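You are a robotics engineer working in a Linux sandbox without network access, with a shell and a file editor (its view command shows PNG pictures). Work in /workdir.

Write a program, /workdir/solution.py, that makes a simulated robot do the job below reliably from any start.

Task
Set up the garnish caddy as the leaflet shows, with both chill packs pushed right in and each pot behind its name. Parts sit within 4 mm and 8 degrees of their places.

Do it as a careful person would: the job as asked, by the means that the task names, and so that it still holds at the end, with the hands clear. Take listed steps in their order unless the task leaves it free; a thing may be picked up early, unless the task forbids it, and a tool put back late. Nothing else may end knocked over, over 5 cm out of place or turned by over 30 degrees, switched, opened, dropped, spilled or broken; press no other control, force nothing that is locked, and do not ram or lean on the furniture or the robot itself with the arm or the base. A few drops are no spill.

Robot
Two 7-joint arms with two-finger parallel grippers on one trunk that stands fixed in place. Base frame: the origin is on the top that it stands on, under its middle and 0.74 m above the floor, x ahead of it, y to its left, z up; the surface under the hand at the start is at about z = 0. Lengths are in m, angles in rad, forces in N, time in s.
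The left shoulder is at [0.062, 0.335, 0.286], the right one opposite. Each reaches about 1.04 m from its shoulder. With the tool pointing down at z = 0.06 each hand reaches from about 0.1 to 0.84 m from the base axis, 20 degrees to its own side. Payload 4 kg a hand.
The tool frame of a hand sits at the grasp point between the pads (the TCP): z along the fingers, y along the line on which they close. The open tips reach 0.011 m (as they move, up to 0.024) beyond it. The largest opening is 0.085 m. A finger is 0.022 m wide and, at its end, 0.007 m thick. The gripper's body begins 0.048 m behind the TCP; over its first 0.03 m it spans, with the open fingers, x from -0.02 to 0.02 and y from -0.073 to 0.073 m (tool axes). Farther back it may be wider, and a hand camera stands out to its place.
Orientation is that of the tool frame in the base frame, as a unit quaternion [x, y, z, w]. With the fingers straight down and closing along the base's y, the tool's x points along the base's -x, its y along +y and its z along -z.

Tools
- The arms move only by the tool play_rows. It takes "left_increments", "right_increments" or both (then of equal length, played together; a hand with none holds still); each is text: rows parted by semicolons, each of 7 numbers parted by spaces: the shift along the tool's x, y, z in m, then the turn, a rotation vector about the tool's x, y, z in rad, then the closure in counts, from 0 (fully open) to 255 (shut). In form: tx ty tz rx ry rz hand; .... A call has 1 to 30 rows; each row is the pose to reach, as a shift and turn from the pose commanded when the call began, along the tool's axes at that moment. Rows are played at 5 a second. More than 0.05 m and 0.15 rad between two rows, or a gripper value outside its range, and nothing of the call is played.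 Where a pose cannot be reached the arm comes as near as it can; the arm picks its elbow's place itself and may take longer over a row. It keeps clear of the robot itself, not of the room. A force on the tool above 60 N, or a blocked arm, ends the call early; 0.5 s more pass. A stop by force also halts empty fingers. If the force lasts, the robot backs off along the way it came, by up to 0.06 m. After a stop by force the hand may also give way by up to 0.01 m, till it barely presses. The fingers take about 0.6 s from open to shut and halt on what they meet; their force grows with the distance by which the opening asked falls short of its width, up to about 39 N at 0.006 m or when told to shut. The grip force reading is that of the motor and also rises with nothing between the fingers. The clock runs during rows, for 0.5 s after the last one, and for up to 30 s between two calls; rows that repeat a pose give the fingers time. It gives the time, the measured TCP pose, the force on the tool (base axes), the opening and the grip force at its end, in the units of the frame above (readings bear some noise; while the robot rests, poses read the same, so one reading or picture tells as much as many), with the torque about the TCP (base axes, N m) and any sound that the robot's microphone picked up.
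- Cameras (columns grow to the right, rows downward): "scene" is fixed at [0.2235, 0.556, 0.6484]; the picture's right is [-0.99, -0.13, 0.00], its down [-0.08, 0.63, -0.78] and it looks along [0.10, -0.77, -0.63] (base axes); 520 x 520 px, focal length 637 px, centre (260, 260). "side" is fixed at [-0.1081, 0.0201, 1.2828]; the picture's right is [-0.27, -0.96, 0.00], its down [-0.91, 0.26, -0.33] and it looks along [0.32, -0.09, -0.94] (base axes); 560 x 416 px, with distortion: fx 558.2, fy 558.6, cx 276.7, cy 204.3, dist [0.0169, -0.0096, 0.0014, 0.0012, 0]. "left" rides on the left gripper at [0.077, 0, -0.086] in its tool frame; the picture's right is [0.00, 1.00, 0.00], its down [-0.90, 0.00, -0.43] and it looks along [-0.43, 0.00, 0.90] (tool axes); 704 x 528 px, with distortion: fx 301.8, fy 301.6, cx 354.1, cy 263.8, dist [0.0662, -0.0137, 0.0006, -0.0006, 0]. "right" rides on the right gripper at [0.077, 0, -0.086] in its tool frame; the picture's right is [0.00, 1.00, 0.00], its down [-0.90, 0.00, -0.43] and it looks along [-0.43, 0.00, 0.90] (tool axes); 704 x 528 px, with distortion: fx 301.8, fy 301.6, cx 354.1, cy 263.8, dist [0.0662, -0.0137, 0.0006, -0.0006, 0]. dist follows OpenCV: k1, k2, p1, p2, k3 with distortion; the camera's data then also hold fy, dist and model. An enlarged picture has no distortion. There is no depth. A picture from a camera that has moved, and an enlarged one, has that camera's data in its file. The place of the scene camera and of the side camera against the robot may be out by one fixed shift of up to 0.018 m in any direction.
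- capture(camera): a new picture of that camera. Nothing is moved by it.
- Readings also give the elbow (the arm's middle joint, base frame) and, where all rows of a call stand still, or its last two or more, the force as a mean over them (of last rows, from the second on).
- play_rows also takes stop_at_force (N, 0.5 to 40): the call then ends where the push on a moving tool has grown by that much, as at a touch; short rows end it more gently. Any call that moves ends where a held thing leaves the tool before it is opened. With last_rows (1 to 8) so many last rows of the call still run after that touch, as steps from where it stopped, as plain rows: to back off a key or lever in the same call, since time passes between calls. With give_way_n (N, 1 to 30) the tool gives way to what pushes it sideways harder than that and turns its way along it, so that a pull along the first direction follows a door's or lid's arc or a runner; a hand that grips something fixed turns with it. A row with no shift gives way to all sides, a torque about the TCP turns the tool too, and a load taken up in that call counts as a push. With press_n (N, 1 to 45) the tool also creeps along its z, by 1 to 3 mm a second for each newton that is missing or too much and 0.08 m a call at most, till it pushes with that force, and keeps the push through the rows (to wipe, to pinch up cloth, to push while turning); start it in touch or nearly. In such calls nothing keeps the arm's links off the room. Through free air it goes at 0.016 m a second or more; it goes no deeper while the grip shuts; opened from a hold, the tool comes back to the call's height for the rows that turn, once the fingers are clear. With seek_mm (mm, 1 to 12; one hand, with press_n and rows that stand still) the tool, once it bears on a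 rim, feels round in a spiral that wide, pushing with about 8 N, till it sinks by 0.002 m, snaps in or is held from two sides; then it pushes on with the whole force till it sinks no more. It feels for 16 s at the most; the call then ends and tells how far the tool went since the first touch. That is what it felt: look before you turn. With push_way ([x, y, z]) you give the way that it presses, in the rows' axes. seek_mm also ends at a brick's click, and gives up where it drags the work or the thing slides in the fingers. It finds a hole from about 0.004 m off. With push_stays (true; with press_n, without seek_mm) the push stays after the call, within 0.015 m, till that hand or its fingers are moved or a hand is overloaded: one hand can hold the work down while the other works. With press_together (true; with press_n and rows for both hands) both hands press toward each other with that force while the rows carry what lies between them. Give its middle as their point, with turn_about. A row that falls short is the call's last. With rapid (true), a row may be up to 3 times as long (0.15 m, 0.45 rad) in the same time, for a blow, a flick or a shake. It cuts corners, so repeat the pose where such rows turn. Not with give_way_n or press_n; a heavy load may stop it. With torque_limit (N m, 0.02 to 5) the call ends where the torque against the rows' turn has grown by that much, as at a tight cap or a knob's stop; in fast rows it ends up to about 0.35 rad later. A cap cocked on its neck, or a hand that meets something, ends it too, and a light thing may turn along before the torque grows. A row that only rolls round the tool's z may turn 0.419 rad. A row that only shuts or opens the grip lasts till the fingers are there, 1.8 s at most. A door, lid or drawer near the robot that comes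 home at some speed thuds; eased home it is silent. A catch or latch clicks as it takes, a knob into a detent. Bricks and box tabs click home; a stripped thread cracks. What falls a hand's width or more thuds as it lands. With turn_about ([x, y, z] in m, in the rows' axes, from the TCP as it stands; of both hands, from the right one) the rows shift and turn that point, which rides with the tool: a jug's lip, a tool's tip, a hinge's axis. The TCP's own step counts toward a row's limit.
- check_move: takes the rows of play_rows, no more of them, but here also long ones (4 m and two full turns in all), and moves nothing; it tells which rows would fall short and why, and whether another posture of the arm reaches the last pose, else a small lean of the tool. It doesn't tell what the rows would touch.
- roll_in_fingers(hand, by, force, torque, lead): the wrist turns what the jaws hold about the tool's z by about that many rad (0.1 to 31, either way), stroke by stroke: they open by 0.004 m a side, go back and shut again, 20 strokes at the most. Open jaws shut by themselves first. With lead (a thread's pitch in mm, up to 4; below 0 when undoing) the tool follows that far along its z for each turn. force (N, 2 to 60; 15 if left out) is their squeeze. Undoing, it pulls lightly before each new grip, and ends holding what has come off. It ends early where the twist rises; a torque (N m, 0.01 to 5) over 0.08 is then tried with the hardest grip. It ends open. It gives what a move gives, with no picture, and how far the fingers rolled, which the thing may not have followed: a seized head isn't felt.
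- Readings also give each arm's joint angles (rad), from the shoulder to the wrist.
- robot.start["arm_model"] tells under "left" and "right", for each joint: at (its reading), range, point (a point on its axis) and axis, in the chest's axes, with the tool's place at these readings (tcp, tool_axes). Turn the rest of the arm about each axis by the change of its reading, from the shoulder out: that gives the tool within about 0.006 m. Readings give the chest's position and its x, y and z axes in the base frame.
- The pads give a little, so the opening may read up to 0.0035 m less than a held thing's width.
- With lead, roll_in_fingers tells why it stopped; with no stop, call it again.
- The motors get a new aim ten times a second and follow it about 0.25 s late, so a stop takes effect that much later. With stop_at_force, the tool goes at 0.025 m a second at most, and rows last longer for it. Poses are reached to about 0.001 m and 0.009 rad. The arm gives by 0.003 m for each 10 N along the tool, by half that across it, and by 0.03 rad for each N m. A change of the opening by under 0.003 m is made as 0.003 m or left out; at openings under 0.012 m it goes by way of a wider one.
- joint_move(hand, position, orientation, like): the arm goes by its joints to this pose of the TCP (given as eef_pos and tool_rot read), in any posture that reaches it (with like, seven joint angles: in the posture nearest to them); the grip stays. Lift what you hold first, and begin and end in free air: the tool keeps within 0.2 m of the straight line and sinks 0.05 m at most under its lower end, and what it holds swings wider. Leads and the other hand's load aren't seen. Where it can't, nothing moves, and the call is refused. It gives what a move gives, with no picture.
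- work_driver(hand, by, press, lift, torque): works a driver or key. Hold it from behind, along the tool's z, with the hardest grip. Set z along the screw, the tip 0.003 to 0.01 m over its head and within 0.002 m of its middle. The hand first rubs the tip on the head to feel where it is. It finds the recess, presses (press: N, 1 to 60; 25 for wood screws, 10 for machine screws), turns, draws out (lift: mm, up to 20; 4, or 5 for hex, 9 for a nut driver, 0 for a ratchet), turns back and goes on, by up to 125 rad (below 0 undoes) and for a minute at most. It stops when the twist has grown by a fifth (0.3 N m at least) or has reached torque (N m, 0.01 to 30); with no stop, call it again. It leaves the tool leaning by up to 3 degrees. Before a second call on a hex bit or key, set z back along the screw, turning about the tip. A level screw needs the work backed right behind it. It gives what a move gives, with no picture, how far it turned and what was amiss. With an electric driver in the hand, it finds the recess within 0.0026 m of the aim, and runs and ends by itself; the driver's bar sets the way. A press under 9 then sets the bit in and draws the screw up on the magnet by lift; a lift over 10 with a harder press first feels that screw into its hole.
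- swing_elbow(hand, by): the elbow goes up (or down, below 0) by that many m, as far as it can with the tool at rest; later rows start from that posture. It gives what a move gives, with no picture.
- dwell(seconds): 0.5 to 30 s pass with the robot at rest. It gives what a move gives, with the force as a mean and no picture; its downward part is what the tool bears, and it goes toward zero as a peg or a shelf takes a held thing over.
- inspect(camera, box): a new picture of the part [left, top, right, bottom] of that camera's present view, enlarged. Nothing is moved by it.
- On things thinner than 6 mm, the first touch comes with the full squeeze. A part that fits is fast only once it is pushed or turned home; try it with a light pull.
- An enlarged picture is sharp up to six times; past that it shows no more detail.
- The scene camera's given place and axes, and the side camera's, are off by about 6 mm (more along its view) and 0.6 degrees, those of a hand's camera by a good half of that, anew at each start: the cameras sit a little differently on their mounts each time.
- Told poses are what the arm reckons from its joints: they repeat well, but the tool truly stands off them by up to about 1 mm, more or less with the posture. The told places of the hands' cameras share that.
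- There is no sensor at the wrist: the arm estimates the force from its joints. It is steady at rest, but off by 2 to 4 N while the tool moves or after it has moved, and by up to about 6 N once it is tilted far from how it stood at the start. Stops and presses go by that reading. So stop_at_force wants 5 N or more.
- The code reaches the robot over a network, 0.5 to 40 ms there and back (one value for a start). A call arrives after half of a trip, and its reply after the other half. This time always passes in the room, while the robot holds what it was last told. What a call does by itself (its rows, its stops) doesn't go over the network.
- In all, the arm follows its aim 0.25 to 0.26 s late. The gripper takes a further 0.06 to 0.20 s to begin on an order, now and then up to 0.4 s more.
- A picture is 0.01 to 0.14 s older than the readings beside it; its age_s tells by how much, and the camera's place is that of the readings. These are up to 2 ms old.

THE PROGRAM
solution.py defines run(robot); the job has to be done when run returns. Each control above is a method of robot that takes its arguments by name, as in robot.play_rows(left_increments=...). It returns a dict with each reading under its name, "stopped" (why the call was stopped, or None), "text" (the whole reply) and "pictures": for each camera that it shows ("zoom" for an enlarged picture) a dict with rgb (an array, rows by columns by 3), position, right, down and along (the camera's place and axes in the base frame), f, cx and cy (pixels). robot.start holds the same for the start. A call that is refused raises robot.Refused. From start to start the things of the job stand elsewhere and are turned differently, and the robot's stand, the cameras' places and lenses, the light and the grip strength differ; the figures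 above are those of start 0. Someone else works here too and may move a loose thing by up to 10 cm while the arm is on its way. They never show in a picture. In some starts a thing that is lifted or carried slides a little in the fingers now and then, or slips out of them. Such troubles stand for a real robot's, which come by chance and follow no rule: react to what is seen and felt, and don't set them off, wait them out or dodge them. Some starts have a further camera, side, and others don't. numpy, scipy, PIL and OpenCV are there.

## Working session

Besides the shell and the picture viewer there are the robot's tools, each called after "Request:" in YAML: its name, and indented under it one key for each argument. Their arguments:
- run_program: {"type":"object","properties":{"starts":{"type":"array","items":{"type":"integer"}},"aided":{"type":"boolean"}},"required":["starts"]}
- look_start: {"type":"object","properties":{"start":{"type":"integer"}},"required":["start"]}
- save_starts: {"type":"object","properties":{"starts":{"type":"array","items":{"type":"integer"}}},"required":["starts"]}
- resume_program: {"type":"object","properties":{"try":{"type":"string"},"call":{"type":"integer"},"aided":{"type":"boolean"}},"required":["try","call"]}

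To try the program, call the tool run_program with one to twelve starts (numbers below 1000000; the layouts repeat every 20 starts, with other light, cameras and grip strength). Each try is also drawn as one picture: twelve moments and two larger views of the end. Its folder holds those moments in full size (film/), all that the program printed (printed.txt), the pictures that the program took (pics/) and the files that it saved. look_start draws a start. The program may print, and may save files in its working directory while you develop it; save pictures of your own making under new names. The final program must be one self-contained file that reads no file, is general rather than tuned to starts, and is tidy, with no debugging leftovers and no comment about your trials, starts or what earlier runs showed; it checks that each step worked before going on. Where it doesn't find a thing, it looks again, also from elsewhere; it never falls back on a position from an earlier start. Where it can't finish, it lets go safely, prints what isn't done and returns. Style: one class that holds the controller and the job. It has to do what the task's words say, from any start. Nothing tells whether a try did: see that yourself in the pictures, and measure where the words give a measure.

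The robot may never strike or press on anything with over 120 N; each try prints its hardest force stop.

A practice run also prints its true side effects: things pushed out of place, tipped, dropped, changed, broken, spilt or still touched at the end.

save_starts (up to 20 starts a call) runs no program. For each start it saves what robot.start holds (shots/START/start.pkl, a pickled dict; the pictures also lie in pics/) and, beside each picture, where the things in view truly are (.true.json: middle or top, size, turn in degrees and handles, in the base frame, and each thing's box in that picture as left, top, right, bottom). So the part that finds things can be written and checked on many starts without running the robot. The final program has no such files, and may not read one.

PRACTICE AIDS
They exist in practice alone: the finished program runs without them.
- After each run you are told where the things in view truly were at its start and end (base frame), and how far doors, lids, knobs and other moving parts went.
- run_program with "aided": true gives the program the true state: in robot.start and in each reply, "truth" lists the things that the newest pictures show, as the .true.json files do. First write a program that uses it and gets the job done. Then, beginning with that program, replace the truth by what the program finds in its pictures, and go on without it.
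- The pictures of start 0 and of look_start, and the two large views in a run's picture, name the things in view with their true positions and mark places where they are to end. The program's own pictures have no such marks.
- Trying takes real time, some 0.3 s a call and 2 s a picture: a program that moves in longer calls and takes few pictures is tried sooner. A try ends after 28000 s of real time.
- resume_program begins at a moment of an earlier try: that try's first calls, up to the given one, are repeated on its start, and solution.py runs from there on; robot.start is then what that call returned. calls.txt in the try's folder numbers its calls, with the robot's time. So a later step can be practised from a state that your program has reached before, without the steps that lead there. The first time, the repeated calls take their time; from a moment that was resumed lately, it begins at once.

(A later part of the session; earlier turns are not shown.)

Request:
run_program:
  starts: [500,501,502,503,504,505,506,507,508,509,510,511]
  aided: false

```text
start 500: the program ran to its end; ended at 764 s after 451 calls; force stops 0; side effects: none; picture: runs/029_start500/film.png
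truly, at the start (base frame, m): chill pack middle [0.275, -0.332, 0.02], turned -94.0 degrees; chill pack middle [0.393, -0.334, 0.02], turned -86.0 degrees; divider middle [0.415, 0.125, 0.039], turned 0.0 degrees; divider middle [0.45, 0.125, 0.039], turned 0.0 degrees; divider middle [0.485, 0.125, 0.039], turned 0.0 degrees; cherry pot middle [0.335, 0.145, 0.037], turned -80.0 degrees; olive pot middle [0.257, 0.042, 0.037], turned -56.0 degrees; lemon pot middle [0.243, 0.145, 0.037], turned -85.0 degrees; onion pot middle [0.33, 0.067, 0.037], turned -98.0 degrees; clear hood middle [0.467, -0.085, 0.042], turned -88.0 degrees; pick cup middle [0.25, -0.161, 0.046], turned 166.0 degrees; caddy leaflet middle [0.625, -0.105, 0.133], turned -90.0 degrees; divider block middle [0.45, 0.125, 0.022], turned -90.0 degrees; garnish caddy middle [0.36, -0.118, 0.04], turned -90.0 degrees; grey prep board middle [0.355, -0.105, 0.006], turned -90.0 degrees
truly, at the end (base frame, m): chill pack middle [0.346, -0.15, 0.026], turned -90.0 degrees; chill pack middle [0.347, -0.041, 0.026], turned -90.0 degrees; divider middle [0.361, -0.149, 0.062], turned -90.0 degrees; divider middle [0.361, -0.095, 0.062], turned -90.0 degrees; divider middle [0.361, -0.042, 0.062], turned -90.0 degrees; cherry pot middle [0.36, -0.015, 0.065], turned 179.0 degrees; olive pot middle [0.361, -0.069, 0.065], turned 0.0 degrees; lemon pot middle [0.36, -0.123, 0.065], turned -90.0 degrees; onion pot middle [0.361, -0.176, 0.065], turned 0.0 degrees; clear hood middle [0.361, -0.095, 0.092], turned -90.0 degrees; pick cup middle [0.36, -0.235, 0.052], turned 156.0 degrees; divider block middle [0.45, 0.125, 0.022], turned -90.0 degrees
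The garnish caddy is set up.

start 501: the program ran to its end; ended at 778 s after 449 calls; force stops 0; side effects: none; picture: runs/029_start501/film.png
truly, at the start (base frame, m): chill pack middle [0.275, -0.282, 0.02], turned -94.0 degrees; chill pack middle [0.393, -0.284, 0.02], turned -86.0 degrees; divider middle [0.415, 0.175, 0.039], turned 0.0 degrees; divider middle [0.45, 0.175, 0.039], turned 0.0 degrees; divider middle [0.485, 0.175, 0.039], turned 0.0 degrees; cherry pot middle [0.335, 0.195, 0.037], turned -80.0 degrees; olive pot middle [0.24, 0.11, 0.037], turned -105.0 degrees; lemon pot middle [0.259, 0.196, 0.037], turned -108.0 degrees; onion pot middle [0.33, 0.117, 0.037], turned -98.0 degrees; clear hood middle [0.467, -0.035, 0.042], turned -88.0 degrees; pick cup middle [0.262, -0.126, 0.046], turned 156.0 degrees; divider block middle [0.45, 0.175, 0.022], turned -90.0 degrees; garnish caddy middle [0.36, -0.068, 0.04], turned -90.0 degrees; caddy leaflet middle [0.625, -0.055, 0.133], turned -90.0 degrees; grey prep board middle [0.355, -0.055, 0.006], turned -90.0 degrees
truly, at the end (base frame, m): chill pack middle [0.346, -0.1, 0.026], turned -90.0 degrees; chill pack middle [0.346, 0.01, 0.026], turned -90.0 degrees; divider middle [0.361, -0.098, 0.062], turned -90.0 degrees; divider middle [0.36, -0.045, 0.062], turned -90.0 degrees; divider middle [0.361, 0.009, 0.062], turned -90.0 degrees; cherry pot middle [0.36, 0.035, 0.065], turned -179.0 degrees; olive pot middle [0.36, -0.019, 0.065], turned -180.0 degrees; lemon pot middle [0.36, -0.072, 0.065], turned 180.0 degrees; onion pot middle [0.361, -0.126, 0.065], turned -90.0 degrees; clear hood middle [0.36, -0.045, 0.092], turned -90.0 degrees;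 pick cup middle [0.361, -0.185, 0.052], turned 151.0 degrees; divider block middle [0.45, 0.175, 0.022], turned -90.0 degrees
The garnish caddy is set up.

start 502: the program ran to its end; ended at 968 s after 542 calls; force stops 0; side effects: none; picture: runs/029_start502/film.png
truly, at the start (base frame, m): chill pack middle [0.225, -0.282, 0.02], turned -94.0 degrees; chill pack middle [0.344, -0.33, 0.02], turned 5.0 degrees; divider middle [0.365, 0.175, 0.039], turned 0.0 degrees; divider middle [0.4, 0.175, 0.039], turned 0.0 degrees; divider middle [0.435, 0.175, 0.039], turned 0.0 degrees; cherry pot middle [0.285, 0.195, 0.037], turned -80.0 degrees; olive pot middle [0.172, 0.093, 0.037], turned -176.0 degrees; lemon pot middle [0.195, 0.176, 0.037], turned 141.0 degrees; onion pot middle [0.28, 0.117, 0.037], turned -98.0 degrees; clear hood middle [0.417, -0.035, 0.042], turned -88.0 degrees; pick cup middle [0.201, -0.129, 0.046], turned -152.0 degrees; caddy leaflet middle [0.575, -0.055, 0.133], turned -90.0 degrees; divider block middle [0.4, 0.175, 0.022], turned -90.0 degrees; garnish caddy middle [0.31, -0.068, 0.04], turned -90.0 degrees; grey prep board middle [0.305, -0.055, 0.006], turned -90.0 degrees
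truly, at the end (base frame, m): chill pack middle [0.297, -0.099, 0.026], turned -90.0 degrees; chill pack middle [0.296, 0.01, 0.026], turned -90.0 degrees; divider middle [0.311, -0.098, 0.062], turned -90.0 degrees; divider middle [0.311, -0.044, 0.062], turned -90.0 degrees; divider middle [0.311, 0.009, 0.062], turned 90.0 degrees; cherry pot middle [0.311, 0.035, 0.065], turned -180.0 degrees; olive pot middle [0.31, -0.019, 0.065], turned 90.0 degrees; lemon pot middle [0.31, -0.072, 0.065], turned 90.0 degrees; onion pot middle [0.31, -0.126, 0.065], turned 89.0 degrees; clear hood middle [0.31, -0.045, 0.092], turned -90.0 degrees; pick cup middle [0.31, -0.185, 0.052], turned -137.0 degrees; divider block middle [0.4, 0.175, 0.022], turned -90.0 degrees
The garnish caddy is set up.

start 503: the program ran to its end; ended at 1056 s after 569 calls; force stops 0; side effects: none; picture: runs/029_start503/film.png
truly, at the start (base frame, m): chill pack middle [0.267, -0.286, 0.02], turned -23.0 degrees; chill pack middle [0.393, -0.284, 0.02], turned -86.0 degrees; divider middle [0.415, 0.175, 0.039], turned 0.0 degrees; divider middle [0.45, 0.175, 0.039], turned 0.0 degrees; divider middle [0.485, 0.175, 0.039], turned 0.0 degrees; cherry pot middle [0.325, 0.213, 0.037], turned -156.0 degrees; olive pot middle [0.24, 0.11, 0.037], turned -105.0 degrees; lemon pot middle [0.243, 0.195, 0.037], turned -85.0 degrees; onion pot middle [0.33, 0.117, 0.037], turned -98.0 degrees; clear hood middle [0.467, -0.035, 0.042], turned -88.0 degrees; pick cup middle [0.484, -0.304, 0.046], turned -44.0 degrees; divider block middle [0.45, 0.175, 0.022], turned -90.0 degrees; garnish caddy middle [0.36, -0.068, 0.04], turned -90.0 degrees; caddy leaflet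 middle [0.625, -0.055, 0.133], turned -90.0 degrees; grey prep board middle [0.355, -0.055, 0.006], turned -90.0 degrees
truly, at the end (base frame, m): chill pack middle [0.347, -0.099, 0.026], turned -90.0 degrees; chill pack middle [0.346, 0.009, 0.026], turned -90.0 degrees; divider middle [0.361, -0.098, 0.062], turned -90.0 degrees; divider middle [0.361, -0.045, 0.062], turned -90.0 degrees; divider middle [0.36, 0.009, 0.062], turned -90.0 degrees; cherry pot middle [0.36, 0.035, 0.065], turned -180.0 degrees; olive pot middle [0.36, -0.019, 0.065], turned -90.0 degrees; lemon pot middle [0.36, -0.072, 0.065], turned -180.0 degrees; onion pot middle [0.36, -0.126, 0.065], turned -90.0 degrees; clear hood middle [0.361, -0.045, 0.092], turned -90.0 degrees; pick cup middle [0.36, -0.185, 0.052], turned -14.0 degrees; divider block middle [0.45, 0.175, 0.022], turned -90.0 degrees
The garnish caddy is set up.

start 504: the program ran to its end; ended at 682 s after 424 calls; force stops 0; side effects: none; picture: runs/029_start504/film.png
truly, at the start (base frame, m): chill pack middle [0.225, -0.332, 0.02], turned -94.0 degrees; chill pack middle [0.343, -0.334, 0.02], turned -86.0 degrees; divider middle [0.365, 0.125, 0.039], turned 0.0 degrees; divider middle [0.4, 0.125, 0.039], turned 0.0 degrees; divider middle [0.435, 0.125, 0.039], turned 0.0 degrees; cherry pot middle [0.285, 0.145, 0.037], turned -80.0 degrees; olive pot middle [0.19, 0.06, 0.037], turned -105.0 degrees; lemon pot middle [0.193, 0.145, 0.037], turned -85.0 degrees; onion pot middle [0.28, 0.067, 0.037], turned -98.0 degrees; clear hood middle [0.417, -0.085, 0.042], turned -88.0 degrees; pick cup middle [0.179, -0.102, 0.046], turned 72.0 degrees; caddy leaflet middle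 [0.575, -0.105, 0.133], turned -90.0 degrees; divider block middle [0.4, 0.125, 0.022], turned -90.0 degrees; garnish caddy middle [0.31, -0.118, 0.04], turned -90.0 degrees; grey prep board middle [0.305, -0.105, 0.006], turned -90.0 degrees
truly, at the end (base frame, m): chill pack middle [0.296, -0.149, 0.026], turned -90.0 degrees; chill pack middle [0.296, -0.04, 0.026], turned -90.0 degrees; divider middle [0.31, -0.148, 0.062], turned -90.0 degrees; divider middle [0.31, -0.095, 0.062], turned -90.0 degrees; divider middle [0.311, -0.042, 0.062], turned -90.0 degrees; cherry pot middle [0.31, -0.015, 0.065], turned 180.0 degrees; olive pot middle [0.31, -0.069, 0.065], turned -180.0 degrees; lemon pot middle [0.31, -0.122, 0.065], turned 180.0 degrees; onion pot middle [0.31, -0.175, 0.065], turned 90.0 degrees; clear hood middle [0.31, -0.095, 0.092], turned -90.0 degrees; pick cup middle [0.311, -0.235, 0.052], turned 77.0 degrees; divider block middle [0.4, 0.125, 0.022], turned -90.0 degrees
The garnish caddy is set up.

start 505: the program ran to its end; ended at 637 s after 391 calls; force stops 0; side effects: none; picture: runs/029_start505/film.png
truly, at the start (base frame, m): chill pack middle [0.275, -0.282, 0.02], turned -94.0 degrees; chill pack middle [0.418, -0.314, 0.02], turned 151.0 degrees; divider middle [0.415, 0.175, 0.039], turned 0.0 degrees; divider middle [0.45, 0.175, 0.039], turned 0.0 degrees; divider middle [0.485, 0.175, 0.039], turned 0.0 degrees; cherry pot middle [0.335, 0.195, 0.037], turned -80.0 degrees; olive pot middle [0.24, 0.11, 0.037], turned -105.0 degrees; lemon pot middle [0.243, 0.195, 0.037], turned -85.0 degrees; onion pot middle [0.33, 0.117, 0.037], turned -98.0 degrees; clear hood middle [0.467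, -0.035, 0.042], turned -88.0 degrees; pick cup middle [0.286, -0.078, 0.046], turned -8.0 degrees; garnish caddy middle [0.36, -0.068, 0.04], turned -90.0 degrees; caddy leaflet middle [0.625, -0.055, 0.133], turned -90.0 degrees; grey prep board middle [0.355, -0.055, 0.006], turned -90.0 degrees; divider block middle [0.45, 0.175, 0.022], turned -90.0 degrees
truly, at the end (base frame, m): chill pack middle [0.346, -0.1, 0.026], turned -90.0 degrees; chill pack middle [0.346, 0.01, 0.026], turned -90.0 degrees; divider middle [0.36, -0.099, 0.062], turned -90.0 degrees; divider middle [0.361, -0.045, 0.062], turned -90.0 degrees; divider middle [0.361, 0.009, 0.062], turned -90.0 degrees; cherry pot middle [0.36, 0.035, 0.065], turned -180.0 degrees; olive pot middle [0.36, -0.019, 0.065], turned 180.0 degrees; lemon pot middle [0.361, -0.072, 0.065], turned 180.0 degrees; onion pot middle [0.36, -0.126, 0.065], turned -90.0 degrees; clear hood middle [0.361, -0.045, 0.092], turned -90.0 degrees; pick cup middle [0.361, -0.185, 0.052], turned 6.0 degrees; divider block middle [0.45, 0.175, 0.022], turned -90.0 degrees
The garnish caddy is set up.

start 506: the program ran to its end; ended at 667 s after 406 calls; force stops 0; side effects: none; picture: runs/029_start506/film.png
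truly, at the start (base frame, m): chill pack middle [0.275, -0.282, 0.02], turned -94.0 degrees; chill pack middle [0.393, -0.284, 0.02], turned -86.0 degrees; divider middle [0.415, 0.175, 0.039], turned 0.0 degrees; divider middle [0.45, 0.175, 0.039], turned 0.0 degrees; divider middle [0.485, 0.175, 0.039], turned 0.0 degrees; cherry pot middle [0.335, 0.195, 0.037], turned -80.0 degrees; olive pot middle [0.24, 0.11, 0.037], turned -105.0 degrees; lemon pot middle [0.243, 0.195, 0.037], turned -85.0 degrees; onion pot middle [0.33, 0.117, 0.037], turned -98.0 degrees; clear hood middle [0.467, -0.035, 0.042], turned -88.0 degrees; pick cup middle [0.298, -0.103, 0.046], turned 0.0 degrees; garnish caddy middle [0.36, -0.068, 0.04], turned -90.0 degrees; divider block middle [0.45, 0.175, 0.022], turned -90.0 degrees; grey prep board middle [0.355, -0.055, 0.006], turned -90.0 degrees; caddy leaflet middle [0.625, -0.055, 0.133], turned -90.0 degrees
truly, at the end (base frame, m): chill pack middle [0.346, -0.1, 0.026], turned -90.0 degrees; chill pack middle [0.346, 0.009, 0.026], turned -90.0 degrees; divider middle [0.361, -0.098, 0.062], turned -90.0 degrees; divider middle [0.36, -0.045, 0.062], turned -90.0 degrees; divider middle [0.361, 0.009, 0.062], turned -90.0 degrees; cherry pot middle [0.36, 0.036, 0.065], turned -180.0 degrees; olive pot middle [0.36, -0.018, 0.065], turned -180.0 degrees; lemon pot middle [0.361, -0.073, 0.065], turned -180.0 degrees; onion pot middle [0.36, -0.126, 0.065], turned -90.0 degrees; clear hood middle [0.36, -0.045, 0.092], turned -90.0 degrees; pick cup middle [0.361, -0.185, 0.052], turned 15.0 degrees; divider block middle [0.45, 0.175, 0.022], turned -90.0 degrees
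The garnish caddy is set up.

start 507: the program ran to its end; ended at 602 s after 365 calls; force stops 0; side effects: none; picture: runs/029_start507/film.png
truly, at the start (base frame, m): chill pack middle [0.275, -0.282, 0.02], turned -94.0 degrees; chill pack middle [0.393, -0.284, 0.02], turned -86.0 degrees; divider middle [0.415, 0.175, 0.039], turned 0.0 degrees; divider middle [0.45, 0.175, 0.039], turned 0.0 degrees; divider middle [0.485, 0.175, 0.039], turned 0.0 degrees; cherry pot middle [0.335, 0.195, 0.037], turned -80.0 degrees; olive pot middle [0.227, 0.125, 0.037], turned 108.0 degrees; lemon pot middle [0.243, 0.195, 0.037], turned -85.0 degrees; onion pot middle [0.33, 0.117, 0.037], turned -98.0 degrees; clear hood middle [0.467, -0.035, 0.042], turned -88.0 degrees; pick cup middle [0.488, -0.202, 0.046], turned -179.0 degrees; caddy leaflet middle [0.625, -0.055, 0.133], turned -90.0 degrees; garnish caddy middle [0.36, -0.068, 0.04], turned -90.0 degrees; divider block middle [0.45, 0.175, 0.022], turned -90.0 degrees; grey prep board middle [0.355, -0.055, 0.006], turned -90.0 degrees
truly, at the end (base frame, m): chill pack middle [0.346, -0.099, 0.026], turned -90.0 degrees; chill pack middle [0.346, 0.009, 0.026], turned -90.0 degrees; divider middle [0.36, -0.099, 0.062], turned -90.0 degrees; divider middle [0.36, -0.045, 0.062], turned -90.0 degrees; divider middle [0.361, 0.009, 0.062], turned -90.0 degrees; cherry pot middle [0.36, 0.034, 0.065], turned 180.0 degrees; olive pot middle [0.36, -0.019, 0.065], turned 90.0 degrees; lemon pot middle [0.361, -0.072, 0.065], turned -180.0 degrees; onion pot middle [0.36, -0.126, 0.065], turned -90.0 degrees; clear hood middle [0.361, -0.045, 0.092], turned -90.0 degrees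; pick cup middle [0.361, -0.185, 0.052], turned -160.0 degrees; divider block middle [0.45, 0.175, 0.022], turned -90.0 degrees
The garnish caddy is set up.

start 508: the program ran to its end; ended at 783 s after 458 calls; force stops 0; side effects: none; picture: runs/029_start508/film.png
truly, at the start (base frame, m): chill pack middle [0.275, -0.282, 0.02], turned -94.0 degrees; chill pack middle [0.393, -0.284, 0.02], turned -86.0 degrees; divider middle [0.415, 0.175, 0.039], turned 0.0 degrees; divider middle [0.45, 0.175, 0.039], turned 0.0 degrees; divider middle [0.485, 0.175, 0.039], turned 0.0 degrees; cherry pot middle [0.335, 0.195, 0.037], turned -80.0 degrees; olive pot middle [0.24, 0.11, 0.037], turned -105.0 degrees; lemon pot middle [0.256, 0.191, 0.037], turned -118.0 degrees; onion pot middle [0.33, 0.117, 0.037], turned -98.0 degrees; clear hood middle [0.468, -0.021, 0.042], turned -84.0 degrees; pick cup middle [0.225, -0.084, 0.046], turned 124.0 degrees; garnish caddy middle [0.36, -0.068, 0.04], turned -90.0 degrees; caddy leaflet middle [0.625, -0.055, 0.133], turned -90.0 degrees; grey prep board middle [0.355, -0.055, 0.006], turned -90.0 degrees; divider block middle [0.45, 0.175, 0.022], turned -90.0 degrees
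truly, at the end (base frame, m): chill pack middle [0.346, -0.1, 0.026], turned -90.0 degrees; chill pack middle [0.346, 0.009, 0.026], turned -90.0 degrees; divider middle [0.361, -0.098, 0.062], turned -90.0 degrees; divider middle [0.36, -0.045, 0.062], turned -90.0 degrees; divider middle [0.36, 0.009, 0.062], turned -90.0 degrees; cherry pot middle [0.36, 0.034, 0.065], turned 180.0 degrees; olive pot middle [0.36, -0.019, 0.065], turned -180.0 degrees; lemon pot middle [0.361, -0.072, 0.065], turned 180.0 degrees; onion pot middle [0.36, -0.125, 0.065], turned -90.0 degrees; clear hood middle [0.361, -0.044, 0.092], turned -90.0 degrees; pick cup middle [0.36, -0.185, 0.052], turned 121.0 degrees; divider block middle [0.45, 0.175, 0.022], turned -90.0 degrees
The garnish caddy is set up.

start 509: the program ran to its end; ended at 933 s after 519 calls; force stops 0; side effects: none; picture: runs/029_start509/film.png
truly, at the start (base frame, m): chill pack middle [0.275, -0.282, 0.02], turned -94.0 degrees; chill pack middle [0.393, -0.284, 0.02], turned -86.0 degrees; divider middle [0.415, 0.175, 0.039], turned 0.0 degrees; divider middle [0.45, 0.175, 0.039], turned 0.0 degrees; divider middle [0.485, 0.175, 0.039], turned 0.0 degrees; cherry pot middle [0.335, 0.195, 0.037], turned -80.0 degrees; olive pot middle [0.24, 0.11, 0.037], turned -105.0 degrees; lemon pot middle [0.259, 0.21, 0.037], turned -68.0 degrees; onion pot middle [0.33, 0.117, 0.037], turned -98.0 degrees; clear hood middle [0.467, -0.035, 0.042], turned -88.0 degrees; pick cup middle [0.274, -0.095, 0.046], turned 84.0 degrees; divider block middle [0.45, 0.175, 0.022], turned -90.0 degrees; garnish caddy middle [0.36, -0.068, 0.04], turned -90.0 degrees; caddy leaflet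 middle [0.625, -0.055, 0.133], turned -90.0 degrees; grey prep board middle [0.355, -0.055, 0.006], turned -90.0 degrees
truly, at the end (base frame, m): chill pack middle [0.346, -0.1, 0.026], turned -90.0 degrees; chill pack middle [0.346, 0.009, 0.026], turned -90.0 degrees; divider middle [0.36, -0.098, 0.062], turned -90.0 degrees; divider middle [0.36, -0.045, 0.062], turned -90.0 degrees; divider middle [0.36, 0.009, 0.062], turned -90.0 degrees; cherry pot middle [0.36, 0.034, 0.065], turned -180.0 degrees; olive pot middle [0.36, -0.019, 0.065], turned -180.0 degrees; lemon pot middle [0.36, -0.072, 0.065], turned -90.0 degrees; onion pot middle [0.361, -0.126, 0.065], turned -90.0 degrees; clear hood middle [0.359, -0.045, 0.092], turned -90.0 degrees; pick cup middle [0.361, -0.185, 0.052], turned 100.0 degrees; divider block middle [0.45, 0.175, 0.022], turned -90.0 degrees
The garnish caddy is set up.

start 510: the program ran to its end; ended at 649 s after 385 calls; force stops 0; side effects: none; picture: runs/029_start510/film.png
truly, at the start (base frame, m): chill pack middle [0.275, -0.282, 0.02], turned -94.0 degrees; chill pack middle [0.393, -0.284, 0.02], turned -86.0 degrees; divider middle [0.415, 0.175, 0.039], turned 0.0 degrees; divider middle [0.45, 0.175, 0.039], turned 0.0 degrees; divider middle [0.485, 0.175, 0.039], turned 0.0 degrees; cherry pot middle [0.317, 0.19, 0.037], turned -84.0 degrees; olive pot middle [0.24, 0.11, 0.037], turned -105.0 degrees; lemon pot middle [0.243, 0.195, 0.037], turned -85.0 degrees; onion pot middle [0.33, 0.117, 0.037], turned -98.0 degrees; clear hood middle [0.471, -0.008, 0.042], turned 93.0 degrees; pick cup middle [0.203, -0.008, 0.046], turned -33.0 degrees; caddy leaflet middle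 [0.625, -0.055, 0.133], turned -90.0 degrees; divider block middle [0.45, 0.175, 0.022], turned -90.0 degrees; garnish caddy middle [0.36, -0.068, 0.04], turned -90.0 degrees; grey prep board middle [0.355, -0.055, 0.006], turned -90.0 degrees
truly, at the end (base frame, m): chill pack middle [0.346, -0.1, 0.026], turned -90.0 degrees; chill pack middle [0.346, 0.01, 0.026], turned -90.0 degrees; divider middle [0.361, -0.098, 0.062], turned -90.0 degrees; divider middle [0.36, -0.045, 0.062], turned -90.0 degrees; divider middle [0.36, 0.009, 0.062], turned -91.0 degrees; cherry pot middle [0.361, 0.034, 0.065], turned 90.0 degrees; olive pot middle [0.36, -0.018, 0.065], turned -180.0 degrees; lemon pot middle [0.361, -0.072, 0.065], turned 180.0 degrees; onion pot middle [0.36, -0.125, 0.065], turned -90.0 degrees; clear hood middle [0.36, -0.045, 0.092], turned 90.0 degrees; pick cup middle [0.361, -0.184, 0.052], turned -73.0 degrees; divider block middle [0.45, 0.175, 0.022], turned -90.0 degrees
The garnish caddy is set up.

start 511: the program ran to its end; ended at 739 s after 446 calls; force stops 0; side effects: none; picture: runs/029_start511/film.png
truly, at the start (base frame, m): chill pack middle [0.275, -0.282, 0.02], turned -94.0 degrees; chill pack middle [0.412, -0.303, 0.02], turned 97.0 degrees; divider middle [0.415, 0.175, 0.039], turned 0.0 degrees; divider middle [0.45, 0.175, 0.039], turned 0.0 degrees; divider middle [0.485, 0.175, 0.039], turned 0.0 degrees; cherry pot middle [0.335, 0.195, 0.037], turned -80.0 degrees; olive pot middle [0.229, 0.098, 0.037], turned 125.0 degrees; lemon pot middle [0.243, 0.195, 0.037], turned -85.0 degrees; onion pot middle [0.33, 0.117, 0.037], turned -98.0 degrees; clear hood middle [0.467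, -0.035, 0.042], turned -88.0 degrees; pick cup middle [0.249, -0.131, 0.046], turned -177.0 degrees; garnish caddy middle [0.36, -0.068, 0.04], turned -90.0 degrees; caddy leaflet middle [0.625, -0.055, 0.133], turned -90.0 degrees; grey prep board middle [0.355, -0.055, 0.006], turned -90.0 degrees; divider block middle [0.45, 0.175, 0.022], turned -90.0 degrees
truly, at the end (base frame, m): chill pack middle [0.346, -0.099, 0.026], turned -90.0 degrees; chill pack middle [0.346, 0.009, 0.026], turned -90.0 degrees; divider middle [0.36, -0.098, 0.062], turned -90.0 degrees; divider middle [0.36, -0.045, 0.062], turned -90.0 degrees; divider middle [0.36, 0.008, 0.062], turned -90.0 degrees; cherry pot middle [0.36, 0.034, 0.065], turned -90.0 degrees; olive pot middle [0.36, -0.019, 0.065], turned 90.0 degrees; lemon pot middle [0.36, -0.072, 0.065], turned -180.0 degrees; onion pot middle [0.36, -0.126, 0.065], turned -90.0 degrees; clear hood middle [0.361, -0.045, 0.092], turned -90.0 degrees; pick cup middle [0.36, -0.185, 0.052], turned -162.0 degrees; divider block middle [0.45, 0.175, 0.022], turned -90.0 degrees
The garnish caddy is set up.
```

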